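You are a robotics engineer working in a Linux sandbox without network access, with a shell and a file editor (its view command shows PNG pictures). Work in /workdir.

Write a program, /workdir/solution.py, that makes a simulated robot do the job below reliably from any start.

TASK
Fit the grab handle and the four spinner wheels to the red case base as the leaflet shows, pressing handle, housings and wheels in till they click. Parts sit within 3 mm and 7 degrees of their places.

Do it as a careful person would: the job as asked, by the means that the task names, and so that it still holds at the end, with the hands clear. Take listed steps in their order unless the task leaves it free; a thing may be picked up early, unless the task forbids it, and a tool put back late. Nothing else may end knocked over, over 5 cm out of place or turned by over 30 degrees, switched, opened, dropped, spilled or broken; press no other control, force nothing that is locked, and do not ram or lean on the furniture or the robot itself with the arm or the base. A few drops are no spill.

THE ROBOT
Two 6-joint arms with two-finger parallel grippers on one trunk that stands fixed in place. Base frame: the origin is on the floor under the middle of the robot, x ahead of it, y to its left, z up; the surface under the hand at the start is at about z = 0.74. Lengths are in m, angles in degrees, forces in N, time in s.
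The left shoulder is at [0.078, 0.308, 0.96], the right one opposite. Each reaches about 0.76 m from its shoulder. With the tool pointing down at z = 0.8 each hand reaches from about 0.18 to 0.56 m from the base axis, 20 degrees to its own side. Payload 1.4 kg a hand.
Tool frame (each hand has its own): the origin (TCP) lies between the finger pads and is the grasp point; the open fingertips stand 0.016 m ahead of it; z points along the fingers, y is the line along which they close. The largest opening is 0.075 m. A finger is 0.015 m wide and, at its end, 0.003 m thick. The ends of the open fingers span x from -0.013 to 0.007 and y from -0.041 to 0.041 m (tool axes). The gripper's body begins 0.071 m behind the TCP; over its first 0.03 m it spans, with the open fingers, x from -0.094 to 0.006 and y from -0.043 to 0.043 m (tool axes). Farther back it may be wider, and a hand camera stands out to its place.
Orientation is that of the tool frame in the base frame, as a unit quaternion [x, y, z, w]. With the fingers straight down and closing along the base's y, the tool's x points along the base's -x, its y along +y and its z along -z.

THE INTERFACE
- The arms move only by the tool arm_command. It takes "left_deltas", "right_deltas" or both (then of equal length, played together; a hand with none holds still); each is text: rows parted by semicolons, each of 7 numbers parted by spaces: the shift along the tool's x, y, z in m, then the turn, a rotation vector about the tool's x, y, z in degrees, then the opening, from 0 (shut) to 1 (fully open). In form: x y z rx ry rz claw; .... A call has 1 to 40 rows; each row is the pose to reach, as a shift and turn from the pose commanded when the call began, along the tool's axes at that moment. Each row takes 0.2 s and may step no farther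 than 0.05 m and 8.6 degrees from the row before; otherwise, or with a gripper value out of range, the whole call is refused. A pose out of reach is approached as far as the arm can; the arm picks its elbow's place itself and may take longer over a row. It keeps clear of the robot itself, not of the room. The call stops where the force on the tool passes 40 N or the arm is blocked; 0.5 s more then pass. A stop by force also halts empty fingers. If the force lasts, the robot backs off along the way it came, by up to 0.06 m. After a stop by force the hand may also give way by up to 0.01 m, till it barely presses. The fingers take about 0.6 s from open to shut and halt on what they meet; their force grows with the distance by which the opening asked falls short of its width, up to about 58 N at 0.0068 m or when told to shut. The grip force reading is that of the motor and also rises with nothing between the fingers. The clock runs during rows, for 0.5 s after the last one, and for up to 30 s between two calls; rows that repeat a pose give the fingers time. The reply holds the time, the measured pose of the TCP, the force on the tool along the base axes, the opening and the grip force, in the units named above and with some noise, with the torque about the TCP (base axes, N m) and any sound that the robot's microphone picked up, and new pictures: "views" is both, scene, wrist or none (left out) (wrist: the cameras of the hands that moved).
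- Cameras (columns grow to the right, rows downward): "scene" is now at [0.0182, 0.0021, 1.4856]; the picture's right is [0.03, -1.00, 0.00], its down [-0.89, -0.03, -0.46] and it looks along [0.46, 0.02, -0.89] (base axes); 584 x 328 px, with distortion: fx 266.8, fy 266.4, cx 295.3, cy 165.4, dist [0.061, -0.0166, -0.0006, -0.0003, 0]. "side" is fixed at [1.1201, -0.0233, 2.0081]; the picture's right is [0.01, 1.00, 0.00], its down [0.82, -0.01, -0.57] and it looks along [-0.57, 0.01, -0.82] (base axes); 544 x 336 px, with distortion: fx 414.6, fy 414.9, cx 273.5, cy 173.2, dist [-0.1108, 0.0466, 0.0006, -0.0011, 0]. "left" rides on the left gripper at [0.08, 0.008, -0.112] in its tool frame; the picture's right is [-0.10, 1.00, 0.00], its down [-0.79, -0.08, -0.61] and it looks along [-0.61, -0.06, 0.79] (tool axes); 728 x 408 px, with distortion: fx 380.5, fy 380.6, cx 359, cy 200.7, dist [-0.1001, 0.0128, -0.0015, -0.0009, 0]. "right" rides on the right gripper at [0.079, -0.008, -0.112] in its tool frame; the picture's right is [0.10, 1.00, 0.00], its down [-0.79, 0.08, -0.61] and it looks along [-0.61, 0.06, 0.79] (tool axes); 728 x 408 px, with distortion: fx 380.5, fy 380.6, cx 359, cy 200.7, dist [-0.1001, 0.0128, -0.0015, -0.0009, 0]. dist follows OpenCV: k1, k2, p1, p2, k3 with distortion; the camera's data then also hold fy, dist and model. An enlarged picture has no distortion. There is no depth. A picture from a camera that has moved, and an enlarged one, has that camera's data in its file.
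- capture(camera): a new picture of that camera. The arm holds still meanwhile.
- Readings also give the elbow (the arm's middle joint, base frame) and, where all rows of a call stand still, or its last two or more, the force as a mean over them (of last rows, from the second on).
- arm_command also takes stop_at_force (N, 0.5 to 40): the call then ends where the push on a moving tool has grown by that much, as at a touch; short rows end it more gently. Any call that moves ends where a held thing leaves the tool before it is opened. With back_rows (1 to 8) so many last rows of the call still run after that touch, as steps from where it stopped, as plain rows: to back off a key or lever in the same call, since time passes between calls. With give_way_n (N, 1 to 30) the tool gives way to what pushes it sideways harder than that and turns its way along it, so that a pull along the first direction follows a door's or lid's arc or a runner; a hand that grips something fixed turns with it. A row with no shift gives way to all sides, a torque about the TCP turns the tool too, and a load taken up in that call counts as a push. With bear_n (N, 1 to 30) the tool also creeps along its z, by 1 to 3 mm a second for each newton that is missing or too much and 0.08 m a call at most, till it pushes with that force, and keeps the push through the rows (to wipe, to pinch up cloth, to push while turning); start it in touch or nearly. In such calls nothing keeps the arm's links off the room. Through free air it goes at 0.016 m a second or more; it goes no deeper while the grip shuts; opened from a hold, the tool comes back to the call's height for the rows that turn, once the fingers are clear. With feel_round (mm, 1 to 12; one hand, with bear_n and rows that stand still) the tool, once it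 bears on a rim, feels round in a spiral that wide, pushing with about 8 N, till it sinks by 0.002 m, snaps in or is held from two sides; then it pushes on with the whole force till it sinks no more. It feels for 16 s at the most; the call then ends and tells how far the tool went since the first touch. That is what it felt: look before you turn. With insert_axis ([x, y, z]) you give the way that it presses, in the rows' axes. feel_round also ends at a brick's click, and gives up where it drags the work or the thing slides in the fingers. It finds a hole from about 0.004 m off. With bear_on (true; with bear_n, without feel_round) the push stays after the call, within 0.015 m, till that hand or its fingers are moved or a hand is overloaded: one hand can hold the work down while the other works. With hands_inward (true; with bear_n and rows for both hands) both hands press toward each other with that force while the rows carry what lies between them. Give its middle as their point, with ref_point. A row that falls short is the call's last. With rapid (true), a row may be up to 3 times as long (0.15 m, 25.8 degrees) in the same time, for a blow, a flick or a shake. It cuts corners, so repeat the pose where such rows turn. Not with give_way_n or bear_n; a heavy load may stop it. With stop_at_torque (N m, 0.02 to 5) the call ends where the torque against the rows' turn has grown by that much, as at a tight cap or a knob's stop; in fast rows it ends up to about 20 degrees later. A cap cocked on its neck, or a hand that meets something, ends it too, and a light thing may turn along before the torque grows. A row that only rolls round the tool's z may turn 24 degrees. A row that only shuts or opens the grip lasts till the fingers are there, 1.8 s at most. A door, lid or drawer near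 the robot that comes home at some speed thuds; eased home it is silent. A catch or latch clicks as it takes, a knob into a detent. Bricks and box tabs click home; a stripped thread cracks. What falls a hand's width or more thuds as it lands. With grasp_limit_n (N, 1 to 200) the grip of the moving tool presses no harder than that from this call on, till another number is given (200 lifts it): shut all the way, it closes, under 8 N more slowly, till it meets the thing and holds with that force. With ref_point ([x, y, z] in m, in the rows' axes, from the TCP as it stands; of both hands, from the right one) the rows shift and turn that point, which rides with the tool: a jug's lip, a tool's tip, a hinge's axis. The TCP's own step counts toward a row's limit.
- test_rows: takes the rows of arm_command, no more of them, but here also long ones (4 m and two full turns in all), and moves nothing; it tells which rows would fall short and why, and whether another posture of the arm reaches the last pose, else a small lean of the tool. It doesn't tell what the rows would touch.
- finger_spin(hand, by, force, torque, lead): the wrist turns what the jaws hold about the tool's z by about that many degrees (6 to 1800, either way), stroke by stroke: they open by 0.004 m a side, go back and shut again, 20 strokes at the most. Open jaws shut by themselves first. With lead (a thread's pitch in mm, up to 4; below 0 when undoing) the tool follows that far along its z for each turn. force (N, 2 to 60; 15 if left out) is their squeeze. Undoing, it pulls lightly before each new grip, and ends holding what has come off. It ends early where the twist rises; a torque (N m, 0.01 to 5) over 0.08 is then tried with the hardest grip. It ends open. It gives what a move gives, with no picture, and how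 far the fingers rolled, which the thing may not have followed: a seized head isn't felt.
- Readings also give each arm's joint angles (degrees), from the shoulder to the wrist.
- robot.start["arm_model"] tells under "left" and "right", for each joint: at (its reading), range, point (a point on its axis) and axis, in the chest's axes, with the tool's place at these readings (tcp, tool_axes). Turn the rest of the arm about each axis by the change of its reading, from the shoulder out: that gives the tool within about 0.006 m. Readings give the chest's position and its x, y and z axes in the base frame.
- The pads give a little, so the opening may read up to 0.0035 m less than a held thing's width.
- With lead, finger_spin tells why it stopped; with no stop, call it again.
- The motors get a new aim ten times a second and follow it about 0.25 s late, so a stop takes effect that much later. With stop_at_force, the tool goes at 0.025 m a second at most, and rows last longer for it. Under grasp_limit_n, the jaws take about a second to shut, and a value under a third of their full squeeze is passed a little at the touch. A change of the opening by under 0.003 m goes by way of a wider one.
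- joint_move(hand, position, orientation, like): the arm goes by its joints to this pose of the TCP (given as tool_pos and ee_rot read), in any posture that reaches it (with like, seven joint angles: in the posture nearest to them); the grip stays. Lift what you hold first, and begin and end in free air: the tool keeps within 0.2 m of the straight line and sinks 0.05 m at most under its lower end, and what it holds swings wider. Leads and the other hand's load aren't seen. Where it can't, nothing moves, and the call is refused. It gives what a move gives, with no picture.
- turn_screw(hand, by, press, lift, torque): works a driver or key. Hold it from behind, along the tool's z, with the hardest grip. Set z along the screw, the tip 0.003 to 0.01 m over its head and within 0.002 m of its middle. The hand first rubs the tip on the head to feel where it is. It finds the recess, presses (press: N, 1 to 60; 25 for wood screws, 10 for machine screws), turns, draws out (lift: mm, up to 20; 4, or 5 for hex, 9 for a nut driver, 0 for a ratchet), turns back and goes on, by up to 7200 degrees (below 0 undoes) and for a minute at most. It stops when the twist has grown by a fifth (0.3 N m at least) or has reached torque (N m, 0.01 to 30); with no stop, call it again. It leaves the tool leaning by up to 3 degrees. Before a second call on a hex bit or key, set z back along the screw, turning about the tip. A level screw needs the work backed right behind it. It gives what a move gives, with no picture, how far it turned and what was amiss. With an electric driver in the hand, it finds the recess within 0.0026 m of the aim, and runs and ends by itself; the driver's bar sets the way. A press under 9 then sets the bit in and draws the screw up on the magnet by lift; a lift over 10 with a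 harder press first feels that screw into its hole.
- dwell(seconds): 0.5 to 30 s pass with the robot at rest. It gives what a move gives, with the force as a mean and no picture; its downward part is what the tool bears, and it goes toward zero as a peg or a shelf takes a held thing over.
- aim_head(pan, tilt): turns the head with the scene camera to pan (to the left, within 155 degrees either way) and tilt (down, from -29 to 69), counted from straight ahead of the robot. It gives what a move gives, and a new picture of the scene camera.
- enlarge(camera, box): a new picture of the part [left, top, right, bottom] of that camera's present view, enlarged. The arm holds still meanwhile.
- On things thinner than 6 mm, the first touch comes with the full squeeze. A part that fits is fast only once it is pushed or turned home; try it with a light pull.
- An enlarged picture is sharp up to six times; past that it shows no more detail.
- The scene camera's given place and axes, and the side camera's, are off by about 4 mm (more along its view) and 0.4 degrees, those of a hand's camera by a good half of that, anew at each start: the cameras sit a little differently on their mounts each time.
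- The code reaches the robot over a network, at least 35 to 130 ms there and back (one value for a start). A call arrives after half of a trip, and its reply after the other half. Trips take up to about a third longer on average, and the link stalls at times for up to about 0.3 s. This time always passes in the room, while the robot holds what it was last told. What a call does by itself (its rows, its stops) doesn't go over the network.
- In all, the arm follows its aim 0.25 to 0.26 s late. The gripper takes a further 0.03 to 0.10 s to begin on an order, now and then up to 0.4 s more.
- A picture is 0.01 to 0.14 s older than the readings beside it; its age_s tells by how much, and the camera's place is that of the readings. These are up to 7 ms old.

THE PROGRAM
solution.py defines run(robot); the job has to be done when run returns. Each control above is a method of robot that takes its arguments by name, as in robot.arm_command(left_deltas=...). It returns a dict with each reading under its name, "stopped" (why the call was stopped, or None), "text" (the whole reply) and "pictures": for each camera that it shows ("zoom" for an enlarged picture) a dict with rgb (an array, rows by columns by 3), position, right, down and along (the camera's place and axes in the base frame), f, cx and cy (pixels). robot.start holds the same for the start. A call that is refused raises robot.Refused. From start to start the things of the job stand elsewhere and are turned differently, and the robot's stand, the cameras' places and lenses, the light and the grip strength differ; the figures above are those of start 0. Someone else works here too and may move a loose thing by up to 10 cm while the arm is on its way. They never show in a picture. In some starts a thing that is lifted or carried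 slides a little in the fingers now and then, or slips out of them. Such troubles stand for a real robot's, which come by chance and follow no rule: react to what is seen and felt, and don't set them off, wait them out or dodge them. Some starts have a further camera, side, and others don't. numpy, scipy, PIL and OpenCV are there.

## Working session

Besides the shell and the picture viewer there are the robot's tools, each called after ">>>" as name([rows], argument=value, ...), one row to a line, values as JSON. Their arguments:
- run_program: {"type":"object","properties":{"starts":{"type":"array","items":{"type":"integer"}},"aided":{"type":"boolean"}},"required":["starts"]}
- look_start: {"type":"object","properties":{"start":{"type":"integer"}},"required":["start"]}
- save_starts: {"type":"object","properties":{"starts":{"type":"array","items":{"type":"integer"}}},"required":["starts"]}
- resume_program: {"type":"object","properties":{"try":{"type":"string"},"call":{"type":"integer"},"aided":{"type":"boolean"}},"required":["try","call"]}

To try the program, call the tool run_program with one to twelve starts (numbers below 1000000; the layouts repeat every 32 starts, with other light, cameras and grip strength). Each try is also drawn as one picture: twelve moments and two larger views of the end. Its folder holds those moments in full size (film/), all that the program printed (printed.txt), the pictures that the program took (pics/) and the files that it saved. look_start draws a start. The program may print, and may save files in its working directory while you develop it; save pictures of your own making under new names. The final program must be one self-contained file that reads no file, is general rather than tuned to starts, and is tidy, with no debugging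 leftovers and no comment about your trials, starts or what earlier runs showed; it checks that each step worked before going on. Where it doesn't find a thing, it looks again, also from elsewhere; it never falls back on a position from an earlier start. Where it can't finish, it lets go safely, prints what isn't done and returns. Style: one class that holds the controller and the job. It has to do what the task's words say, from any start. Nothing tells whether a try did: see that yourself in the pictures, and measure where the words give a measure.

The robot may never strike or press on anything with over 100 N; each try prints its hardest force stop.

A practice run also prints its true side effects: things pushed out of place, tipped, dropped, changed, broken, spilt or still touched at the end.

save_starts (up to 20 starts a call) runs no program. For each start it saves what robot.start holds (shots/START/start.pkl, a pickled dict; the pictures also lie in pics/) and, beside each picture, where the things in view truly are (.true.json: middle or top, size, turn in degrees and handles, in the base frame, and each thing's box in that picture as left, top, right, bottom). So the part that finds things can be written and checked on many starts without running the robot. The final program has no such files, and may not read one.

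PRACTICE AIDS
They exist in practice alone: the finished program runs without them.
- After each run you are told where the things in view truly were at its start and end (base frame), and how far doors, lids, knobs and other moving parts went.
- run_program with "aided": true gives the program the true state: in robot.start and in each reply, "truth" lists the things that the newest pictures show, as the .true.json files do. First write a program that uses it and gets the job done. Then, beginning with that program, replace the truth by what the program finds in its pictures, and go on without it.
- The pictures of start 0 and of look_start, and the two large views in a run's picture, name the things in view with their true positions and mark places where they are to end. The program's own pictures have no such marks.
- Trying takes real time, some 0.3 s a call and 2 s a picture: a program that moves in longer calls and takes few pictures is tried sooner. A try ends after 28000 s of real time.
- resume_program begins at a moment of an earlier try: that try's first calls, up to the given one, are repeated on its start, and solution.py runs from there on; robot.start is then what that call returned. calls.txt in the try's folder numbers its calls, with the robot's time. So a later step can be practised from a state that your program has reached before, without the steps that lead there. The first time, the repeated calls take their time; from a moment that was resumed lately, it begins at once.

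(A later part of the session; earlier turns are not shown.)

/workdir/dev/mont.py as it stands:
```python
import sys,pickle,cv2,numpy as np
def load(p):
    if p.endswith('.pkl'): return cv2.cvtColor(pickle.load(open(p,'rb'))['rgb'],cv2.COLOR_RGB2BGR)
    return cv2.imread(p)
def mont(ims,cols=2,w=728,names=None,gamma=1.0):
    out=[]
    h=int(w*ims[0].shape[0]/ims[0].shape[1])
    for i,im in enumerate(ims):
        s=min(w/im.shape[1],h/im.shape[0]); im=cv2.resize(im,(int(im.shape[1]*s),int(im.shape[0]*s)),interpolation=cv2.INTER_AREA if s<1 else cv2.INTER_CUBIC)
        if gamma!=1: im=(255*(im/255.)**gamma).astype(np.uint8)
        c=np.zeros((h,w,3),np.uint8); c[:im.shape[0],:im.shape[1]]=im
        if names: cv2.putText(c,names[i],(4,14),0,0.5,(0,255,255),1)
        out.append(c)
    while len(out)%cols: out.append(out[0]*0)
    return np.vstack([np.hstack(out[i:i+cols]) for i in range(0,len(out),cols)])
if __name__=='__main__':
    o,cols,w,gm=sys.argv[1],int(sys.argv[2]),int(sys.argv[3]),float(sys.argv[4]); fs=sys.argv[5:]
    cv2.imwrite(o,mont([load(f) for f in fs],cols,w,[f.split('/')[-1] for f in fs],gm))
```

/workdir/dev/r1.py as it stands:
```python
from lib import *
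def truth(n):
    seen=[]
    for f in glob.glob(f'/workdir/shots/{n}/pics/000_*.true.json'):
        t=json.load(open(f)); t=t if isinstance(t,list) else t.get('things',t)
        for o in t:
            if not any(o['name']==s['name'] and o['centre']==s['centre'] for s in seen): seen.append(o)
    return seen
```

>>> run_program(starts=[31,63,25,57,29,60,58,59])

```text
start 31: the program ran to its end; ended at 882 s after 715 calls; force stops 0; side effects: none; picture: runs/035_start31/film.png
truly, at the start (base frame, m): red case base middle [0.389, -0.017, 0.767], turned -91.0 degrees; wheel fork middle [0.449, 0.364, 0.754], turned 146.0 degrees; wheel fork middle [0.459, 0.198, 0.775], turned -32.0 degrees; wheel fork middle [0.411, 0.405, 0.754], turned -59.0 degrees; wheel fork middle [0.597, 0.332, 0.753], turned 91.0 degrees; swivel housing middle [0.287, 0.217, 0.754], turned 109.0 degrees; twin wheel middle [0.431, -0.279, 0.771], turned -177.0 degrees; swivel housing middle [0.286, 0.371, 0.754], turned -35.0 degrees; twin wheel middle [0.325, -0.224, 0.765], turned 122.0 degrees; swivel housing middle [0.375, 0.206, 0.754], turned -91.0 degrees; twin wheel middle [0.533, -0.431, 0.765], turned -34.0 degrees; swivel housing middle [0.634, 0.304, 0.754], turned -48.0 degrees; twin wheel middle [0.445, -0.425, 0.765], turned -161.0 degrees; grab handle middle [0.332, -0.373, 0.758], turned 72.0 degrees; wheel stand middle [0.493, -0.288, 0.745], turned -94.0 degrees; fork stand middle [0.494, 0.254, 0.752], turned -77.0 degrees
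truly, at the end (base frame, m): red case base middle [0.39, -0.018, 0.766], turned -91.0 degrees; wheel fork middle [0.452, 0.093, 0.823], turned -91.0 degrees; wheel fork middle [0.338, 0.095, 0.823], turned -91.0 degrees; wheel fork middle [0.449, -0.131, 0.823], turned -91.0 degrees; wheel fork middle [0.335, -0.129, 0.823], turned -91.0 degrees; swivel housing middle [0.334, 0.095, 0.798], turned 89.0 degrees; twin wheel middle [0.347, 0.095, 0.844], turned 89.0 degrees; swivel housing middle [0.448, 0.093, 0.798], turned -91.0 degrees; twin wheel middle [0.458, -0.131, 0.844], turned 89.0 degrees; swivel housing middle [0.331, -0.129, 0.798], turned -91.0 degrees; twin wheel middle [0.461, 0.093, 0.844], turned 89.0 degrees; swivel housing middle [0.445, -0.131, 0.798], turned 179.0 degrees; twin wheel middle [0.344, -0.129, 0.844], turned -91.0 degrees; grab handle middle [0.39, -0.018, 0.803], turned 89.0 degrees
Setback: the left arm stopped: stopped in row 6 (left hand): the arm was blocked; the commanded pose is now the measured one
Setback: the wheel fork isn't where it was
Setback: the wheel fork isn't where it was
All parts are fitted.

start 63: the program ran to its end; ended at 842 s after 670 calls; force stops 0; side effects: none; picture: runs/035_start63/film.png
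truly, at the start (base frame, m): red case base middle [0.389, -0.017, 0.767], turned -91.0 degrees; wheel fork middle [0.449, 0.364, 0.754], turned 146.0 degrees; wheel fork middle [0.459, 0.198, 0.775], turned -32.0 degrees; wheel fork middle [0.411, 0.405, 0.754], turned -59.0 degrees; wheel fork middle [0.597, 0.332, 0.753], turned 91.0 degrees; swivel housing middle [0.287, 0.217, 0.754], turned 109.0 degrees; twin wheel middle [0.431, -0.279, 0.771], turned -177.0 degrees; swivel housing middle [0.286, 0.371, 0.754], turned -35.0 degrees; twin wheel middle [0.325, -0.224, 0.765], turned 122.0 degrees; swivel housing middle [0.375, 0.206, 0.754], turned -91.0 degrees; twin wheel middle [0.533, -0.431, 0.765], turned -34.0 degrees; swivel housing middle [0.634, 0.304, 0.754], turned -48.0 degrees; twin wheel middle [0.445, -0.425, 0.765], turned -161.0 degrees; grab handle middle [0.332, -0.373, 0.758], turned 72.0 degrees; fork stand middle [0.494, 0.254, 0.752], turned -77.0 degrees; wheel stand middle [0.493, -0.288, 0.745], turned -94.0 degrees
truly, at the end (base frame, m): red case base middle [0.389, -0.016, 0.766], turned -92.0 degrees; wheel fork middle [0.453, 0.094, 0.823], turned -92.0 degrees; wheel fork middle [0.339, 0.098, 0.823], turned -91.0 degrees; wheel fork middle [0.447, -0.129, 0.823], turned -92.0 degrees; wheel fork middle [0.333, -0.126, 0.823], turned -91.0 degrees; swivel housing middle [0.329, -0.126, 0.798], turned 88.0 degrees; twin wheel middle [0.341, -0.126, 0.844], turned 88.0 degrees; swivel housing middle [0.449, 0.095, 0.798], turned -92.0 degrees; twin wheel middle [0.455, -0.13, 0.844], turned 88.0 degrees; swivel housing middle [0.335, 0.098, 0.798], turned -92.0 degrees; twin wheel middle [0.347, 0.097, 0.844], turned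 89.0 degrees; swivel housing middle [0.442, -0.129, 0.798], turned -92.0 degrees; twin wheel middle [0.461, 0.094, 0.844], turned -92.0 degrees; grab handle middle [0.389, -0.016, 0.803], turned 89.0 degrees
Setback: the left arm stopped: stopped in row 6 (left hand): the arm was blocked; the commanded pose is now the measured one
Setback: the wheel fork isn't where it was
All parts are fitted.

start 25: the program ran to its end; ended at 828 s after 690 calls; force stops 0; side effects: none; picture: runs/035_start25/film.png
truly, at the start (base frame, m): red case base middle [0.469, -0.028, 0.767], turned -88.0 degrees; wheel fork middle [0.611, 0.353, 0.754], turned 89.0 degrees; wheel fork middle [0.283, 0.277, 0.753], turned -51.0 degrees; wheel fork middle [0.467, 0.363, 0.754], turned 132.0 degrees; wheel fork middle [0.591, 0.277, 0.754], turned 89.0 degrees; swivel housing middle [0.386, 0.217, 0.754], turned -14.0 degrees; twin wheel middle [0.313, -0.139, 0.765], turned 61.0 degrees; swivel housing middle [0.254, 0.205, 0.754], turned -17.0 degrees; twin wheel middle [0.261, -0.367, 0.765], turned -8.0 degrees; swivel housing middle [0.276, 0.114, 0.754], turned 72.0 degrees; twin wheel middle [0.603, -0.425, 0.765], turned 164.0 degrees; swivel housing middle [0.396, 0.398, 0.754], turned -177.0 degrees; twin wheel middle [0.257, 0.011, 0.765], turned 93.0 degrees; grab handle middle [0.252, -0.258, 0.758], turned 87.0 degrees; wheel stand middle [0.475, -0.3, 0.745], turned -90.0 degrees; fork stand middle [0.5, 0.255, 0.752], turned -90.0 degrees
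truly, at the end (base frame, m): red case base middle [0.468, -0.028, 0.766], turned -88.0 degrees; wheel fork middle [0.411, 0.082, 0.823], turned -89.0 degrees; wheel fork middle [0.42, -0.142, 0.823], turned -88.0 degrees; wheel fork middle [0.533, -0.137, 0.823], turned -87.0 degrees; wheel fork middle [0.525, 0.086, 0.823], turned -88.0 degrees; swivel housing middle [0.406, 0.082, 0.798], turned 92.0 degrees; twin wheel middle [0.534, 0.087, 0.844], turned 92.0 degrees; swivel housing middle [0.52, 0.087, 0.798], turned 92.0 degrees; twin wheel middle [0.542, -0.137, 0.844], turned 93.0 degrees; swivel housing middle [0.529, -0.137, 0.798], turned 2.0 degrees; twin wheel middle [0.42, 0.082, 0.844], turned -88.0 degrees; swivel housing middle [0.415, -0.142, 0.798], turned 92.0 degrees; twin wheel middle [0.428, -0.142, 0.844], turned 92.0 degrees; grab handle middle [0.468, -0.028, 0.803], turned 92.0 degrees
All parts are fitted.

start 57: the program ran to its end; ended at 860 s after 695 calls; force stops 0; side effects: none; picture: runs/035_start57/film.png
truly, at the start (base frame, m): red case base middle [0.469, -0.028, 0.767], turned -88.0 degrees; wheel fork middle [0.611, 0.353, 0.754], turned 89.0 degrees; wheel fork middle [0.283, 0.277, 0.753], turned -51.0 degrees; wheel fork middle [0.467, 0.363, 0.754], turned 132.0 degrees; wheel fork middle [0.591, 0.277, 0.754], turned 89.0 degrees; swivel housing middle [0.386, 0.217, 0.754], turned -14.0 degrees; twin wheel middle [0.313, -0.139, 0.765], turned 61.0 degrees; swivel housing middle [0.254, 0.205, 0.754], turned -17.0 degrees; twin wheel middle [0.261, -0.367, 0.765], turned -8.0 degrees; swivel housing middle [0.276, 0.114, 0.754], turned 72.0 degrees; twin wheel middle [0.603,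 -0.425, 0.765], turned 164.0 degrees; swivel housing middle [0.396, 0.398, 0.754], turned -177.0 degrees; twin wheel middle [0.257, 0.011, 0.765], turned 93.0 degrees; grab handle middle [0.252, -0.258, 0.758], turned 87.0 degrees; fork stand middle [0.5, 0.255, 0.752], turned -90.0 degrees; wheel stand middle [0.475, -0.3, 0.745], turned -90.0 degrees
truly, at the end (base frame, m): red case base middle [0.466, -0.028, 0.766], turned -87.0 degrees; wheel fork middle [0.533, -0.137, 0.823], turned -87.0 degrees; wheel fork middle [0.419, -0.142, 0.823], turned -87.0 degrees; wheel fork middle [0.408, 0.082, 0.823], turned -87.0 degrees; wheel fork middle [0.522, 0.087, 0.823], turned -87.0 degrees; swivel housing middle [0.404, 0.081, 0.798], turned 92.0 degrees; twin wheel middle [0.417, 0.082, 0.844], turned 93.0 degrees; swivel housing middle [0.518, 0.087, 0.798], turned 3.0 degrees; twin wheel middle [0.541, -0.136, 0.844], turned -87.0 degrees; swivel housing middle [0.529, -0.137, 0.798], turned -87.0 degrees; twin wheel middle [0.427, -0.142, 0.844], turned -87.0 degrees; swivel housing middle [0.415, -0.142, 0.798], turned 93.0 degrees; twin wheel middle [0.531, 0.087, 0.844], turned 93.0 degrees; grab handle middle [0.466, -0.028, 0.803], turned 93.0 degrees
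Setback: the swivel housing slid in the fingers
All parts are fitted.

start 29: the program ran to its end; ended at 971 s after 783 calls; force stops 0; side effects: none; picture: runs/035_start29/film.png
truly, at the start (base frame, m): red case base middle [0.318, 0.012, 0.767], turned -86.0 degrees; wheel fork middle [0.375, 0.465, 0.754], turned 119.0 degrees; wheel fork middle [0.46, 0.136, 0.754], turned 112.0 degrees; wheel fork middle [0.539, 0.303, 0.754], turned 150.0 degrees; wheel fork middle [0.204, 0.354, 0.754], turned 153.0 degrees; swivel housing middle [0.226, 0.247, 0.754], turned 14.0 degrees; twin wheel middle [0.564, -0.276, 0.765], turned 65.0 degrees; swivel housing middle [0.313, 0.478, 0.754], turned 141.0 degrees; twin wheel middle [0.341, -0.421, 0.765], turned -129.0 degrees; swivel housing middle [0.336, 0.231, 0.754], turned -93.0 degrees; twin wheel middle [0.271, -0.21, 0.765], turned 153.0 degrees; swivel housing middle [0.322, 0.344, 0.754], turned -78.0 degrees; twin wheel middle [0.293, -0.308, 0.765], turned -144.0 degrees; grab handle middle [0.197, -0.267, 0.758], turned 77.0 degrees; wheel stand middle [0.425, -0.25, 0.745], turned -90.0 degrees; fork stand middle [0.45, 0.305, 0.752], turned -90.0 degrees
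truly, at the end (base frame, m): red case base middle [0.318, 0.013, 0.766], turned -87.0 degrees; wheel fork middle [0.386, -0.095, 0.823], turned -86.0 degrees; wheel fork middle [0.372, 0.128, 0.823], turned -87.0 degrees; wheel fork middle [0.272, -0.102, 0.823], turned -86.0 degrees; wheel fork middle [0.259, 0.121, 0.823], turned -87.0 degrees; swivel housing middle [0.268, -0.102, 0.798], turned -176.0 degrees; twin wheel middle [0.395, -0.095, 0.844], turned 94.0 degrees; swivel housing middle [0.382, -0.096, 0.798], turned 4.0 degrees; twin wheel middle [0.267, 0.122, 0.844], turned 93.0 degrees; swivel housing middle [0.368, 0.128, 0.798], turned -176.0 degrees; twin wheel middle [0.381, 0.129, 0.844], turned 94.0 degrees; swivel housing middle [0.255, 0.121, 0.798], turned 93.0 degrees; twin wheel middle [0.281, -0.102, 0.844], turned -86.0 degrees; grab handle middle [0.318, 0.013, 0.803], turned -86.0 degrees
Setback: the twin wheel isn't where it was
All parts are fitted.

start 60: the program ran to its end; ended at 862 s after 680 calls; force stops 0; side effects: none; picture: runs/035_start60/film.png
truly, at the start (base frame, m): red case base middle [0.443, -0.028, 0.767], turned -90.0 degrees; wheel fork middle [0.421, 0.397, 0.754], turned 84.0 degrees; wheel fork middle [0.56, 0.357, 0.754], turned -173.0 degrees; wheel fork middle [0.577, 0.145, 0.754], turned 23.0 degrees; wheel fork middle [0.445, 0.154, 0.754], turned 127.0 degrees; swivel housing middle [0.297, 0.03, 0.754], turned -78.0 degrees; twin wheel middle [0.652, -0.209, 0.765], turned 174.0 degrees; swivel housing middle [0.421, 0.31, 0.754], turned 133.0 degrees; twin wheel middle [0.477, -0.457, 0.765], turned -111.0 degrees; swivel housing middle [0.309, 0.199, 0.754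], turned 140.0 degrees; twin wheel middle [0.494, -0.206, 0.765], turned -10.0 degrees; swivel housing middle [0.314, 0.388, 0.754], turned -176.0 degrees; twin wheel middle [0.583, -0.069, 0.765], turned -95.0 degrees; grab handle middle [0.366, -0.409, 0.758], turned 96.0 degrees; fork stand middle [0.55, 0.255, 0.752], turned -90.0 degrees; wheel stand middle [0.525, -0.3, 0.745], turned -90.0 degrees
truly, at the end (base frame, m): red case base middle [0.442, -0.028, 0.766], turned -90.0 degrees; wheel fork middle [0.504, 0.084, 0.823], turned -90.0 degrees; wheel fork middle [0.389, -0.14, 0.823], turned -91.0 degrees; wheel fork middle [0.503, -0.14, 0.823], turned -90.0 degrees; wheel fork middle [0.39, 0.084, 0.823], turned -91.0 degrees; swivel housing middle [0.5, 0.084, 0.798], turned 0.0 degrees; twin wheel middle [0.399, 0.084, 0.844], turned -90.0 degrees; swivel housing middle [0.385, -0.14, 0.798], turned 0.0 degrees; twin wheel middle [0.512, -0.14, 0.844], turned -90.0 degrees; swivel housing middle [0.386, 0.084, 0.798], turned 90.0 degrees; twin wheel middle [0.398, -0.14, 0.844], turned 90.0 degrees; swivel housing middle [0.499, -0.14, 0.798], turned 90.0 degrees; twin wheel middle [0.512, 0.084, 0.844], turned -90.0 degrees; grab handle middle [0.442, -0.028, 0.803], turned -90.0 degrees
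Setback: can't get at the twin wheel
All parts are fitted.

start 58: the program ran to its end; ended at 988 s after 735 calls; force stops 0; side effects: none; picture: runs/035_start58/film.png
truly, at the start (base frame, m): red case base middle [0.405, -0.02, 0.767], turned -90.0 degrees; wheel fork middle [0.444, 0.181, 0.755], turned 149.0 degrees; wheel fork middle [0.58, 0.085, 0.754], turned -85.0 degrees; wheel fork middle [0.735, 0.246, 0.754], turned -138.0 degrees; wheel fork middle [0.533, 0.031, 0.754], turned 33.0 degrees; swivel housing middle [0.255, 0.081, 0.754], turned -105.0 degrees; twin wheel middle [0.251, -0.104, 0.765], turned -110.0 degrees; swivel housing middle [0.517, 0.395, 0.754], turned 178.0 degrees; twin wheel middle [0.503, -0.452, 0.765], turned -78.0 degrees; swivel housing middle [0.29, 0.397, 0.754], turned 136.0 degrees; twin wheel middle [0.313, -0.402, 0.765], turned -37.0 degrees; swivel housing middle [0.348, 0.254, 0.754], turned 25.0 degrees; twin wheel middle [0.387, -0.377, 0.768], turned 177.0 degrees; grab handle middle [0.292, -0.262, 0.758], turned 135.0 degrees; fork stand middle [0.509, 0.259, 0.752], turned -86.0 degrees; wheel stand middle [0.474, -0.32, 0.745], turned -83.0 degrees
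truly, at the end (base frame, m): red case base middle [0.404, -0.019, 0.766], turned -90.0 degrees; wheel fork middle [0.466, -0.131, 0.823], turned -89.0 degrees; wheel fork middle [0.465, 0.093, 0.823], turned -89.0 degrees; wheel fork middle [0.352, -0.132, 0.823], turned -90.0 degrees; wheel fork middle [0.35, 0.092, 0.823], turned -90.0 degrees; swivel housing middle [0.462, -0.131, 0.798], turned -180.0 degrees; twin wheel middle [0.361, -0.132, 0.844], turned -90.0 degrees; swivel housing middle [0.46, 0.093, 0.798], turned -90.0 degrees; twin wheel middle [0.473, 0.093, 0.844], turned -89.0 degrees; swivel housing middle [0.348, -0.132, 0.798], turned 90.0 degrees; twin wheel middle [0.475, -0.131, 0.844], turned 91.0 degrees; swivel housing middle [0.346, 0.092, 0.798], turned 0.0 degrees; twin wheel middle [0.359, 0.092, 0.844], turned 90.0 degrees; grab handle middle [0.404, -0.019, 0.803], turned -89.0 degrees
Setback: no wheel fork is in sight and within reach
All parts are fitted.

start 59: the program ran to its end; ended at 906 s after 726 calls; force stops 0; side effects: none; picture: runs/035_start59/film.png
truly, at the start (base frame, m): red case base middle [0.397, 0.123, 0.767], turned -87.0 degrees; wheel fork middle [0.553, 0.499, 0.754], turned -150.0 degrees; wheel fork middle [0.365, 0.51, 0.754], turned -44.0 degrees; wheel fork middle [0.586, 0.44, 0.755], turned 148.0 degrees; wheel fork middle [0.349, 0.332, 0.754], turned 81.0 degrees; swivel housing middle [0.304, 0.382, 0.754], turned -12.0 degrees; twin wheel middle [0.524, -0.205, 0.772], turned 97.0 degrees; swivel housing middle [0.305, 0.56, 0.754], turned 5.0 degrees; twin wheel middle [0.505, -0.313, 0.765], turned -45.0 degrees; swivel housing middle [0.629, 0.436,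 0.754], turned 55.0 degrees; twin wheel middle [0.546, 0.191, 0.765], turned -30.0 degrees; swivel housing middle [0.247, 0.293, 0.754], turned -172.0 degrees; twin wheel middle [0.312, -0.316, 0.765], turned 114.0 degrees; grab handle middle [0.323, -0.131, 0.758], turned -25.0 degrees; wheel stand middle [0.485, -0.141, 0.745], turned -94.0 degrees; fork stand middle [0.5, 0.405, 0.752], turned -90.0 degrees
truly, at the end (base frame, m): red case base middle [0.397, 0.123, 0.766], turned -87.0 degrees; wheel fork middle [0.35, 0.009, 0.823], turned -87.0 degrees; wheel fork middle [0.464, 0.014, 0.823], turned -88.0 degrees; wheel fork middle [0.339, 0.233, 0.823], turned -87.0 degrees; wheel fork middle [0.453, 0.238, 0.823], turned -87.0 degrees; swivel housing middle [0.46, 0.014, 0.798], turned -87.0 degrees; twin wheel middle [0.348, 0.233, 0.844], turned 93.0 degrees; swivel housing middle [0.346, 0.009, 0.798], turned 3.0 degrees; twin wheel middle [0.359, 0.009, 0.844], turned -87.0 degrees; swivel housing middle [0.335, 0.232, 0.798], turned 3.0 degrees; twin wheel middle [0.461, 0.239, 0.844], turned 93.0 degrees; swivel housing middle [0.449, 0.238, 0.798], turned -177.0 degrees; twin wheel middle [0.473, 0.015, 0.844], turned 93.0 degrees; grab handle middle [0.397, 0.123, 0.803], turned -87.0 degrees
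Setback: can't get at the grab handle
All parts are fitted.
```

```bash
cd /workdir && python3 dev/brief.py 035 2>&1 | cut -c1-900; grep -n -B14 -A12 "SETBACK" runs/035_start31/log.txt | cut -c1-260 | head -110
```

```text
035_start25 | har r1 w22 >29 ok | hol r3 w54 >15 ok | hor r3 w54 >15 ok | hol r3 w54 >0 ok | hol r5 w54 >43 ok | fol r7 w13 >hou31 | for r2 w13 >44 ok | fol r6 w13 >hou45 | fol r1 w13 >31 ok | fol r5 w13 >hou30 | fol r0 w13 >13 ok | for sk-35 (0.28,0.30) r18 w24 >tab46 | for (0.36,-0.42) r9 w24 >60 ok | whr r0 w38 >27 ok | whl r1 w38 >32 ok | whr r0 w38 >12 ok | whr r4 w50 >30 ok END clock 828 real 1124 cpu 151 

035_start29 | har sk-50 (0.20,-0.28) r24 w22 >tab39 | har r1 w22 >29 ok | hol r3 w54 >0 ok | hol r3 w54 >15 ok | hol r3 w54 >tab15 | hol r3 w54 >15 ok | hol r7 w54 >tab30 | hol r3 w54 >16 ok | fol r4 w13 >hou31 | for sk99 r0 w13 ok | fol r6 w13 >hou59 | fol r0 w13 >0 ok | fol r4 w13 >hou30 | fol r0 w13 >15 ok | fol (0.21,0.36) r11 w29 >tab26 | fol r4 w13 >hou27 | fol r0 w13 >1 ok | whr r0 w38 >13 ok | whr r1 !!610 the twin wheel isn't where it was | whr r1 w38 >40 ok | whr r0 w38 >4 ok | whr r0 w38 >15 ok END clock 971 real 1274 cpu 210 

035_start31 | har r0 w22 >15 ok | hol r2 w54 >0 ok | hol r3 w54 >0 ok | hol r5 w54 >15 ok | hol (0.64,0.30) r13 w54 >tab29 | hor r7 w54 >30 ok | fol r4 w13 >hou31 | fol r0 w13 >16 ok | fol r7 w13 >hou60 !!337 the left arm stopped: stopped in row 6 (left hand): the arm was blocke >tab9 | fol r2 w13 >44 ok | fol (0.60,0.32) r17 w10 >tab12 | for r7 w24 >59 ok | fol (0.45,0.19) r21 !!478 the wheel fork isn't where it was | fol (0.49,0.21) r17 !!494 the wheel fork isn't where it was | fol r0 w13 >0 ok | whr r0 w38 >14 ok | whr r1 w38 >44 ok | whr r0 w38 >11 ok | whr r0 w38 >31 ok END clock 882 real 1205 cpu 197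 

035_start57 | har r1 w22 >28 ok | hor r3 w54 >16 !!84 the swivel housing slid in the fingers >16 ok | hol r4 w54 >30 ok | hol r3 w54 >0 ok | hol r5 w54 >45 ok | fol r7 w13 >hou30 | for r2 w13 >44 ok | fol r6 w13 >hou46 | fol r1 w13 >30 ok | fol r5 w13 >hou31 | fol sk99 r0 w13 ok | fol (0.29,0.30) r18 w10 >tab14 | for (0.28,0.27) r12 w24 >62 ok | whr r0 w38 >31 ok | whl r1 w38 >29 ok | whr r4 w50 >30 ok | whl r1 w38 >14 ok END clock 859 real 1160 cpu 142 

035_start58 | Rfol r3 w29 >tab26 | har r0 w22 >14 ok | hor r1 w54 >15 ok | hol r3 w54 >15 ok | hol r3 w54 >15 ok | hol r3 w54 >tab13 | hol r3 w54 >15 ok | fol r6 w13 >hou60 | fol r0 w13 >14 ok | fol (0.46,0.19) r10 w13 >hou59 | for r2 w24 >31 ok | fol (0.55,0.02) r9 w13 >hou46 | fol sk99 r0 w13 ok !!470 no wheel fork is in sight and within reach | fol sk20 (0.74,0.25) r36 w29 >tab49 | fol r4 w13 >30 ok | whr r0 w38 >16 ok | whr r1 w38 >43 ok | whr r3 w50 >0 ok | whr r1 w38 >28 ok END clock 988 real 1351 cpu 381 

035_start59 | hal r1 w22 !!40 can't get at the grab handle | hal r5 w22 >29 ok | hol r3 w54 >0 ok | hol r3 w54 >15 ok | hol r2 w54 >0 ok | hol (0.62,0.43) r10 w54 >46 ok | fol r6 w13 >hou57 | fol r0 w13 >14 ok | fol r7 w13 >hou60 | for sk99 r1 w13 ok | fol (0.54,0.50) r8 w29 >tab18 | fol r2 w13 >30 ok | fol (0.57,0.42) r26 w10 >tab62 | fol (0.34,0.39) r15 w24 >tab14 | fol (0.28,0.45) r12 w24 >60 ok | whr r0 w38 >28 ok | whr r2 w38 >13 ok | whl r1 w38 >18 ok | whr r7 w50 >46 {HEARD pop call 693} | whl sk99 r0 w38 ok END clock 906 real 1201 cpu 200 

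035_start60 | Rwhr r6 w38 >tab1 | har r0 w22 >15 ok | hol r1 w54 >15 ok | hol r5 w54 >0 ok | hol r6 w54 >30 ok | hol r6 w54 >tab0 | hor r3 w54 >15 ok | fol r5 w13 >hou31 | fol r1 w13 >30 ok | fol r8 w13 >hou30 | for r1 w13 >30 ok | fol r6 w13 >60 ok | fol r7 w13 >hou59 | fol sk99 r0 w13 ok | whr r0 w38 >13 ok | whr r1 w38 >0 ok | whr r1 w38 >42 ok | whr r4 w50 !!625 can't get at the twin wheel | whr r7 w50 >44 ok END clock 861 real 1143 cpu 143 

035_start63 | har r0 w22 >15 ok | hol r3 w54 >15 ok | hol r2 w54 >0 ok | hol r3 w54 >1 ok | hol (0.65,0.32) r9 w54 >30 ok | fol r5 w13 >hou30 | fol r0 w13 >15 ok | fol r7 w13 >hou60 !!299 the left arm stopped: stopped in row 6 (left hand): the arm was blocke >tab9 | fol r2 w13 >45 ok | fol (0.60,0.34) r16 w10 >tab12 | for r6 w24 >60 ok | fol (0.46,0.21) r21 !!447 the wheel fork isn't where it was | fol r0 w13 >1 ok | whr r0 w38 >12 ok | whr r1 w38 >41 ok | whr r0 w38 >1 ok | whr r1 w38 >28 ok END clock 842 real 1133 cpu 171 

333-   trim 1.3 in 3
334- look w081 call 331 left [-53  39  99 -18  18 -16]
335-   held 0.56 n157 [ 0.   0.  -0.  -0.   0.  -0.2]
336-   base 0.56 n307 tool corr [-0.2  0.  -0.3  0.   0.1 -0. ]
337-   trim 1.2 in 0
338-   off [ 1.5  0.7 21.9  0.6 -0.6 -0.7]
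339-   off [ 2.5  0.4 18.9  0.6 -0.7 -0.9]
340-   off [ 6.8  7.5 17.9  2.7 -2.3  0.5]
341-   press 3
342-   off [ 7.4  6.4 17.4  2.7 -2.2  0.4]
343-   press 6
344-   off [ 7.6  4.9 16.   2.6 -2.1  0.1]
345-   press 10
346-   STOPPED stopped in row 6 (left hand): the arm was blocked; the commanded pose is now the measured one call 337
347:SETBACK call 337 RuntimeError: the left arm stopped: stopped in row 6 (left hand): the arm was blocked; the commanded pose is now the measured one 
348-SURVEY s082 call 347 clock 420 real 452 cpu 77 (+2.2) missing [] ba0.50 le0.77 st0.61 st0.57 wh0.51 wh0.48 wh0.47 wh0.47 fo0.40 fo0.29
349- look w083 call 348 left [ 13  15 109  54   0  10]
350-   held 0.58 n163 [ 0.1  0.2 -0.   0.2  0.1  0.3]
351-STATION (0.359 0.192 0.754) table relay onward 5.0 tilt 9 call 348
352- look w084 call 350 left [ -1  20 128  31  -9 -94]
353-   held 0.54 n164 [-0.  -0.5  0.2 -0.6 -0.3  0. ]
354-   trim 0.4 in 1
355-   opening 20.0 -> 20.4 call 355
356-SURVEY s085 call 364 clock 443 real 483 cpu 85 (+1.7) missing [] ba0.49 le0.77 st0.61 st0.57 wh0.50 wh0.47 wh0.48 wh0.47 fo0.39 fo0.36 fo0.45
357-PLAN skew 0 wheel fork left (0.356 0.193 0.754) up 69 risk 2.0 tilt 24 cpu 3.5
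358- look w086 call 366 left [  8  21 125  38 -23 -83]
359-   part 0.55 n195 [ 2.2  0.  -1.8 -1.7 -0.9 -0.7]
--
468-PLAN skew 0 wheel fork left (0.453 0.186 0.786) up 147 risk 21.2 tilt 12 cpu 6.5
469- look w112 call 476 left [ -9  38  78  63 -12  -3]
470-   part 0.22 n120 [-2.7  7.3 -1.6 16.  -3.4  5.7]
471-   part 0.19 n103 [ 5.6 12.6 -2.7  2.4  4.2  6.9]
472-   part 0.17 n109 [1.1 2.6 1.2 3.3 3.9 7.1]
473-   part 0.19 n117 [-1.2  8.5  6.1  0.8 -0.4  7.9]
474-   part 0.20 n112 [-5.9  4.8  0.7  0.   3.2 11.4]
475-   part 0.10 n110 [  3.2 -11.1  -4.6  -0.6   9.5  -1.7]
476-   part 0.10 n119 [ 0.  -5.9  1.1 -0.8  3.  -7.8]
477-   part 0.16 n106 [-4.2 13.5  4.5 -6.6 -3.5 -2.1]
478-   part 0.13 n99 [2.8 6.5 2.5 6.1 1.1 0.5]
479-   ANEW wheel fork []
480- look w113 call 478 left [-18   9 115  39   4 -21]
481-   ANEW wheel fork []
482:SETBACK call 478 RuntimeError: the wheel fork isn't where it was 
483-   opening 82.9 -> 74.9 call 480
484-SURVEY s114 call 490 clock 627 real 807 cpu 143 (+4.8) missing [] ba0.51 le0.77 st0.61 st0.57 wh0.50 wh0.49 wh0.47 wh0.46 fo0.36
485-PLAN skew 0 wheel fork left (0.493 0.208 0.765) up 122 risk 16.8 tilt 50 cpu 6.2
486- look w115 call 492 left [ 10  33 112   8 -44 -20]
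487-   part 0.14 n141 [-2.6  6.3  3.3 -9.7 -6.3  8.3]
488-   part 0.10 n154 [ 2.2 -3.9 -7.9 -5.9 -9.   8.3]
489-   part 0.12 n145 [-0.3 -1.9 -5.3 -3.6 -4.4 14.3]
490-   part 0.09 n172 [  4.5  -4.3 -10.2  -1.   -1.9  -2.9]
491-   part 0.12 n196 [14.9  2.9 -3.  -0.4  9.6 -1.9]
492-   part 0.13 n99 [-1.4  5.6  8.4  7.2 -3.7 -5.2]
493-   part 0.13 n117 [ 5.5  2.6 -2.   1.9  3.1 -8.7]
494-   part 0.12 n158 [ 6.3 -6.3 -4.3  1.4  3.1  4.6]
495-   part 0.16 n208 [ -7.5  13.1  -3.8   2.    7.8 -11.6]
496-   ANEW wheel fork []
497- look w116 call 494 left [-14   6 108  50   3 -16]
498-   ANEW wheel fork []
499:SETBACK call 494 RuntimeError: the wheel fork isn't where it was 
500-   opening 82.9 -> 74.9 call 496
501-SURVEY s117 call 506 clock 660 real 861 cpu 160 (+3.4) missing [] ba0.51 le0.77 st0.61 st0.57 wh0.50 wh0.49 wh0.48 wh0.47 fo0.45
502-PLAN skew 0 wheel fork left (0.462 0.189 0.765) up 3 risk 0.0 tilt 3 cpu 0.6
503- look w118 call 508 left [ -9  35  85  57   2 -71]
504-   part 0.55 n231 [ 0.9 -0.2 -2.  -1.1  0.2 -0.7]
505-   grip w13.0 open 27.0 tilt 2 [ 0.  7. 26.]
506- look w119 call 510 left [ -9  40  89  49   1 -70]
507-   part 0.58 n283 [ 0.1 -2.2  2.2 -1.5 -0.1 -0.2]
508-   trim 0.7 in 0
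509-   trim 0.7 in 0
510-   opening 0.0 -> 12.4 call 512
511- look w120 call 515 left [ -8  39  85  54   0 -69]
```

```bash
cd /workdir && sed -n 305,346p runs/035_start31/log.txt | cut -c1-220; grep -E "^33[0-7] " runs/035_start31/trace.txt; grep -B22 "STOPPED" runs/035_start63/log.txt | cut -c1-200; cat dev/lib2.py dev/q2.py; ls runs/035_start31/film; python3 dev/mont.py /tmp/m.png 2 640 1 runs/035_start31/w081.jpg runs/035_start31/w112.jpg runs/035_start31/w118.jpg runs/035_start31/w116.jpg
```

```text
 look w073 call 301 left [-28  33  83  49   6 -30]
   base 0.59 n697 tool corr [ 0.1  1.   0.7 -0.1  0.1 -0. ]
   part 0.55 n249 [ 0.  -0.1 -0.4 -0.9 -0.1 -0.4]
CHECKED wheel fork done swivel -0.4 [1 1 1 1 1]
SURVEY s074 call 309 clock 373 real 397 cpu 68 (+2.3) missing [] ba0.51 le0.77 st0.61 st0.57 wh0.50 wh0.48 wh0.47 wh0.47 fo0.39 fo0.39 fo0.32
PLAN skew 0 wheel fork left (0.403 0.393 0.754) up 68 risk 6.8 tilt 8 cpu 4.4
 look w075 call 311 left [ 19  45  75  65   0 -14]
   part 0.57 n165 [ 0.3 -1.  -0.4 -2.3 -1.7 -0.3]
   grip w13.0 open 27.0 tilt 10 [ 0.  -1.7 24. ]
 look w076 call 313 left [ 20  52  76  60  -2 -14]
   part 0.51 n204 [-0.  -2.   0.5  0.2  0.3 -0.4]
   trim 0.4 in 0
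   trim 0.4 in 0
   opening 0.0 -> 12.3 call 315
 look w077 call 318 left [ 20  49  76  63  -2 -13]
   held 0.53 n161 [ 0.2 -0.1  0.1  0.1  0.2  0.3]
STATION (0.450 -0.138 0.812) seat relay onward 3.2 tilt 60 call 318
 look w078 call 320 left [-53  35  96 -10  18 -16]
   held 0.58 n161 [ 0.1  0.1 -0.1  0.7  0.1 -0.6]
 look w079 call 322 left [-53  38  98 -14  18 -16]
   held 0.58 n161 [-0. -0.  0.  0. -0.  0.]
   base 0.60 n229 tool corr [ 2.2  2.4 -0.4 -0.1  0.5  0.2]
   off [-1.5 -0.4 19.2 -0.1  0.3 -0. ]
   trim 1.3 in 3
 look w080 call 327 left [-53  39  98 -18  18 -17]
   held 0.56 n161 [-0.  -0.1 -0.  -0.1 -0.   0.1]
   base 0.52 n335 tool corr [ 0.9 -1.5 -0.5  0.2 -0.1 -0. ]
   trim 2.3 in 0
   trim 1.3 in 3
 look w081 call 331 left [-53  39  99 -18  18 -16]
   held 0.56 n157 [ 0.   0.  -0.  -0.   0.  -0.2]
   base 0.56 n307 tool corr [-0.2  0.  -0.3  0.   0.1 -0. ]
   trim 1.2 in 0
   off [ 1.5  0.7 21.9  0.6 -0.6 -0.7]
   off [ 2.5  0.4 18.9  0.6 -0.7 -0.9]
   off [ 6.8  7.5 17.9  2.7 -2.3  0.5]
   press 3
   off [ 7.4  6.4 17.4  2.7 -2.2  0.4]
   press 6
   off [ 7.6  4.9 16.   2.6 -2.1  0.1]
   press 10
   STOPPED stopped in row 6 (left hand): the arm was blocked; the commanded pose is now the measured one call 337
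330 l -53.11 39.35 98.57 -17.78 18.12 -15.91 -52.83 38.03 98.75 -18.22 17.54 -15.33 -53.01 39.33 98.58 -18.01 18.09 -15.7 -53.19 39.39 98.58 -17.98 18.16 -15.73
332 l -53.19 40.09 98.58 -17.98 18.16 -15.73 -52.83 40.98 98.75 -18.22 17.54 -15.33 -53.04 39.88 98.7 -18.6 17.92 -15.7 -53.22 39.81 98.7 -18.63 17.99 -15.72
333 l -53.22 40.22 98.7 -18.63 17.99 -15.72 -52.83 41.1 98.75 -18.22 17.54 -15.33 -53.05 39.98 98.65 -18.52 17.88 -15.61 -53.24 39.91 98.65 -18.56 17.95 -15.63
334 l -53.32 42.3 98.84 -20.13 18.79 -16.29 -53.66 43.19 99.34 -20.85 19.37 -16.57 -53.56 41.27 98.79 -22.5 19.71 -16.0 -53.44 41.21 98.79 -22.54 19.78 -15.97
   trim 2.6 in 3
 look w073 call 286 left [-52  40  98 -16  17 -15]
   held 0.56 n167 [-0.  -0.7  0.2 -1.5  0.2 -0.1]
   base 0.56 n367 tool corr [-0.1  1.3 -0.1 -0.1 -0.2 -0. ]
   trim 3.9 in 0 [-2.   3.3 -3.4  0.7  2.4 -0.4] lag [ 0.1  0.7 -0.7 -0.5  0.3 -0.2] [-2.2, 3.7, -0.1]
   trim 1.8 in 3
 look w074 call 290 left [-52  40  98 -17  17 -15]
   held 0.57 n165 [-0.   0.1  0.   0.   0.1 -0. ]
   base 0.58 n349 tool corr [ 0.2  0.2  0.1 -0.1 -0.   0. ]
   trim 1.8 in 0
   trim 3.2 in 2 [ 2.7  1.5 -0.5  0.1  1.4 -0.4] lag [ 0.   0.6 -0.5 -0.5  0.7  0.3] [-3.2, 3.2, 0.9]
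 look w075 call 293 left [-52  40  98 -17  17 -15]
   held 0.56 n166 [-0.   0.1  0.  -0.   0.   0. ]
   base 0.59 n315 tool corr [-0.2 -1.2 -0.4  0.1 -0.  -0. ]
   off [ 0.3  3.  22.3 -1.2 -0.2 -0.4]
   off [ 0.3  2.8 18.5 -1.3  0.1 -0.4]
   off [ 8.   8.1 18.   2.4 -2.5  0.5]
   press 3
   off [ 8.8  6.8 17.5  2.3 -2.5  0.3]
   press 6
   off [ 7.9  7.  15.6  2.2 -2.3  0.2]
   press 10
   STOPPED stopped in row 6 (left hand): the arm was blocked; the commanded pose is now the measured one call 299
"""dev: offline Assembler from a dumped state"""
import sys; sys.path.insert(0,'/workdir/dev')
from r1 import *
import gzip
KN={k.name:k for k in PARTS+STANDS+[BASE,LEAFLET]}
def restore(path,s=None):
    d=pickle.load(gzip.open(path)); s=s or Assembler.__new__(Assembler); vars(s).update(d)
    un=lambda i: Record(**{**i,'kind':KN[i['kind']]})
    s.things=[un(i) for i in d['things']]; s.room=Record(**{**d['room'],'clutter':np.float32(d['room']['clutter'])/100})
    if d['held']: s.held=Record(**{**d['held'],'item':un(d['held']['item'])})
    s.clicks=d.get('clicks',np.zeros(5,int)); s.swivels=d.get('swivels',np.zeros(5)); c=s.room.clutter; c[(MAP_PLACES[...,0]<0.172)&(c<0.15)]=0; c[np.all(np.abs(MAP_PLACES[..., :2]) < PLATE_CORNER[:2] + 10 * MM, axis=2)]=0.14; s.maps={}; s.rescues=d.get('rescues',8); s.map_room(); return s
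def state_of(n):
    if n==15: return '/workdir/runs/023_start15/state0079.pk'
    if n in (3,8,9,10,11,12,13,14): return sorted(glob.glob('/workdir/runs/019_start%d/state*.pk'%n))[1+(n==11)]
    return sorted(glob.glob('/workdir/runs/012_start%d/state*.pk'%n if n else '/workdir/runs/011_start0/state0033.pk'))[-1]
def picture(run,name):
    j=json.load(open(f'{run}/pics/{name}.json')); j['rgb']=cv2.cvtColor(cv2.imread(f'{run}/pics/{name}.png'),cv2.COLOR_BGR2RGB); return j
def tilt_of(T): return np.arccos(np.clip(-T[2,2],-1,1))/DEG
def wrist_pics(run):
    """look number -> picture name"""
    import re
    names=[f[:-5] for f in sorted(glob.glob(run+'/pics/*_zoom.json'),key=lambda f:int(f.split('/')[-1].split('_')[0])) if json.load(open(f))['position'][2]<1.4]
    looks=[int(m) for m in re.findall(r' look w(\d+)',open(run+'/log.txt').read())]
    return dict(zip(looks,[n.split('/')[-1] for n in names]))
def head_views(run):
    """(state path, function that makes the view) for each survey"""
    names=[f[:-5].split('/')[-1] for f in sorted(glob.glob(run+'/pics/*_zoom.json'),key=lambda f:int(f.split('/')[-1].split('_')[0])) if json.load(open(f))['position'][2]>1.4]
    out=[]
    for k,p in enumerate(sorted(glob.glob(run+'/state*.pk'))):
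        six=names[6*k:6*k+6]
        def make(six=six):
            v=make_view(joined([picture(run,n) for n in six],HEAD_FIELD)); prepare_search(v,np.any([arm_mask(v,h,PARKED[h]) for h in SIDE],axis=0)); return v
        out.append((p,make))
    return out
from lib2 import *
import lib2,time
for h,sd in SIDE.items(): PARKED[h][:]=np.radians([45*sd,-35,135,40,0,0])
for run in sorted(glob.glob('/workdir/runs/%s_start*'%sys.argv[1])):
    p,make=head_views(run)[1]; s=restore(p); v=make(); t=time.time(); old=s.loose(); s.things=[i for i in s.things if i.kind not in PARTS]
    for i in s.things: account_for(v,i.kind,s.place(i))
    f=search(v,[HANDLE]+[HOUSING,WHEEL]*4,s.level_at)+search(v,[FORK]*4,s.level_at); out=[]
    for i in old:
        c=[x for x in f if x.kind is i.kind and norm(apply(x.pose,x.kind.middle)-apply(i.pose,i.kind.middle))<0.015]
        if not c: out.append('LOST '+i.kind.name); continue
        a=norm(twist_to(i.pose@i.kind.symmetries,c[0].pose)[:,3:],axis=1).min()/DEG
        if a>20: out.append('%s turned %.0f q %.2f -> %.2f'%(i.kind.name,a,i.quality,c[0].quality))
    print(run[-11:],len(old),len(f),out,'%.0fs'%(time.time()-t),flush=True)
00_0s.png
01_44s.png
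02_70s.png
03_110s.png
04_155s.png
05_193s.png
06_273s.png
07_344s.png
08_480s.png
09_701s.png
10_789s.png
11_882s.png
```

View /tmp/m.png

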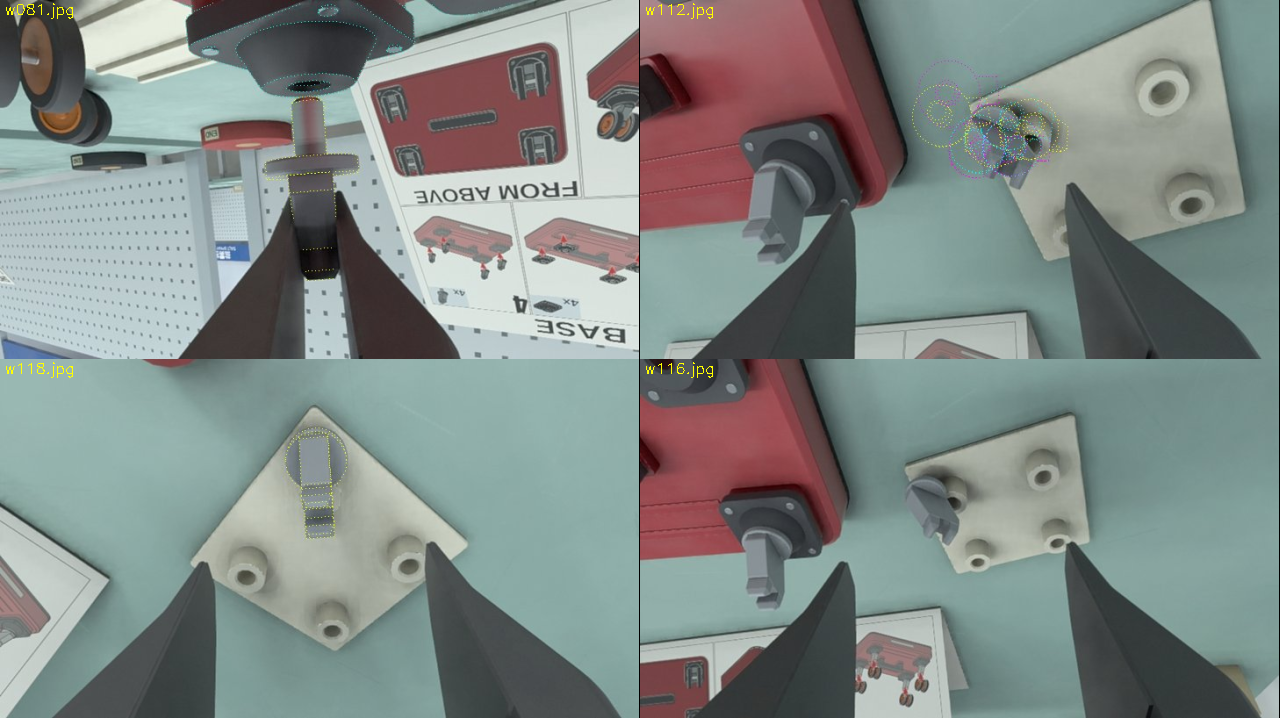

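```bash
cd /workdir && grep -n -A40 "CHECKED wheel fork done" runs/035_start58/log.txt | awk 'NR>0' | grep -v "^--" | tail -n +100 | head -90 | cut -c1-220
```

```text
493-   held 0.21 n141 [-1.  -0.3 -1.8 -2.2  2.5 -0.5] | 0.28 n136 [ 0.  -0.  -0.5  0.   0.3  0.2] | 0.49 n139 [-0.  -0.2 -0.2 -0.1 -0.2  2.4]
494-STATION (0.280 0.391 0.754) table relay onward 5.3 tilt 49 call 485
495- look w120 call 487 left [ 45  31 121  57 -43  94]
496-   held 0.54 n137 [0.  0.1 0.1 0.1 0.2 2.1]
497-   trim 0.9 in 0
498-   opening 36.2 -> 36.1 call 491
499-SURVEY s121 call 500 clock 728 real 1097 cpu 344 (+2.2) missing [] ba0.52 le0.76 st0.64 st0.60 wh0.50 wh0.50 wh0.44 wh0.45 fo0.48
500-PLAN skew 0 wheel fork left (0.273 0.385 0.754) up 69 risk 3.5 tilt 39 cpu 0.6
501- look w122 call 502 left [-18  29 125  53  30  49]
502-   part 0.56 n175 [-0.  -0.3 -3.1 -0.7  0.3 -0.1]
503-   grip w13.0 open 27.0 tilt 40 [-0.   2.  27.7]
504- look w123 call 504 left [-19  40 125  43  30  50]
505-   part 0.55 n279 [ 0.2 -1.1 -0.1  0.5 -0.6 -0.2]
506-   trim 1.5 in 0
507-   trim 1.1 in 2
508-   opening 0.0 -> 12.4 call 508
509- look w124 call 511 left [-15  31 128  45  31  53]
510-   held 0.50 n196 [ 0.9  0.3  0.4 -0.2  0.3 -0.4]
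511-STATION (0.352 -0.133 0.812) seat final onward 0.0 tilt 30 call 511
512- look w125 call 513 left [-60  52  47  66  24 -56]
513-   held 0.51 n209 [-0.1 -0.6  0.3  0.2  0.1  0.4]
514-   base 0.57 n516 tool corr [-0.3  1.1  0.8 -0.  -0.2 -0. ]
515- look w126 call 515 left [-60  52  54  59  24 -55]
516-   held 0.53 n208 [-0.  -0.1  0.1  0.   0.   0.1]
535:CHECKED wheel fork done swivel -0.1 [1 1 1 1 1]
536-SURVEY s130 call 533 clock 770 real 1147 cpu 350 (+2.0) missing [] ba0.52 le0.76 st0.64 st0.62 wh0.51 wh0.49 wh0.44 wh0.46
537-PLAN skew 0 twin wheel right (0.316 -0.405 0.765) up 8 risk 0.1 tilt 7 cpu 0.4
538- look w131 call 535 right [-35  11 129  43   8  94]
539-   part 0.54 n331 [ 1.1  1.1 -1.5 -5.1  0.6  0.1]
540-   grip w38.6 open 52.6 tilt 2 [0. 0. 0.]
541- look w132 call 537 right [-32  19 132  33   3  97]
542-   part 0.52 n497 [ 0.3 -0.6 -0.2  0.9  0.2  0. ]
543-   trim 1.8 in 0
544-   trim 0.7 in 2
545-   opening 0.0 -> 37.6 call 541
546- look w133 call 544 right [-33  15 131  38   5  96]
547-   held 0.51 n529 [ 0.8  0.1  0.3  2.3  0.1 -0.4]
548-STATION (0.479 -0.132 0.844) seat final onward 0.0 tilt 16 call 544
549- look w134 call 546 right [21 39 67 63 -4 22]
550-   held 0.52 n530 [-0.   0.1  0.  -3.2  0.  -0. ]
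551-   base 0.56 n610 tool corr [-1.2  0.5 -1.1 -0.4 -0.1 -0.2]
552- look w135 call 548 right [21 43 67 62 -3 22]
553-   held 0.56 n528 [ 0.  -0.  -0.  -0.8 -0.   0.1]
554-   base 0.52 n653 tool corr [1.2 0.6 2.1 0.1 0.2 0.1]
555-   off [-1.5  0.2 35.1  0.3  0.3 -0.1]
556-   trim 1.3 in 3
557- look w136 call 553 right [20 43 68 60 -3 22]
558-   held 0.55 n528 [ 0.  -0.   0.1  0.1 -0.   0. ]
559-   base 0.52 n644 tool corr [-0.5  0.3 -0.8 -0.   0.   0.1]
560-   trim 1.0 in 0
561-   off [-0.6  0.1 32.9  0.1  0.3 -0.5]
562-   off [-0.6 -0.  28.5 -0.3  0.3 -0.5]
563-   off [ 1.   1.  11.6  0.3  0.2 -0.3]
564-   trim 1.3 in 3
565- look w137 call 560 right [21 44 72 55 -3 21]
566-   held 0.51 n512 [ 0.1  0.  -0.1 -1.6 -0.2  0.1]
567-   base 0.55 n639 tool corr [-0.2 -0.8 -0.3 -0.  -0.2  0. ]
568-   trim 2.0 in 0
569-   trim 0.7 in 1
570- look w138 call 562 right [21 46 68 59 -3 22]
571-   held 0.54 n500 [-0.1  0.  -0.  -2.3  0.2 -0.2]
572-   base 0.56 n621 tool corr [-0.3  0.7 -0.2  0.1 -0.2  0.1]
573-   trim 2.5 in 0
574-   trim 1.6 in 3
575- look w139 call 566 right [20 49 64 63 -1 21]
```

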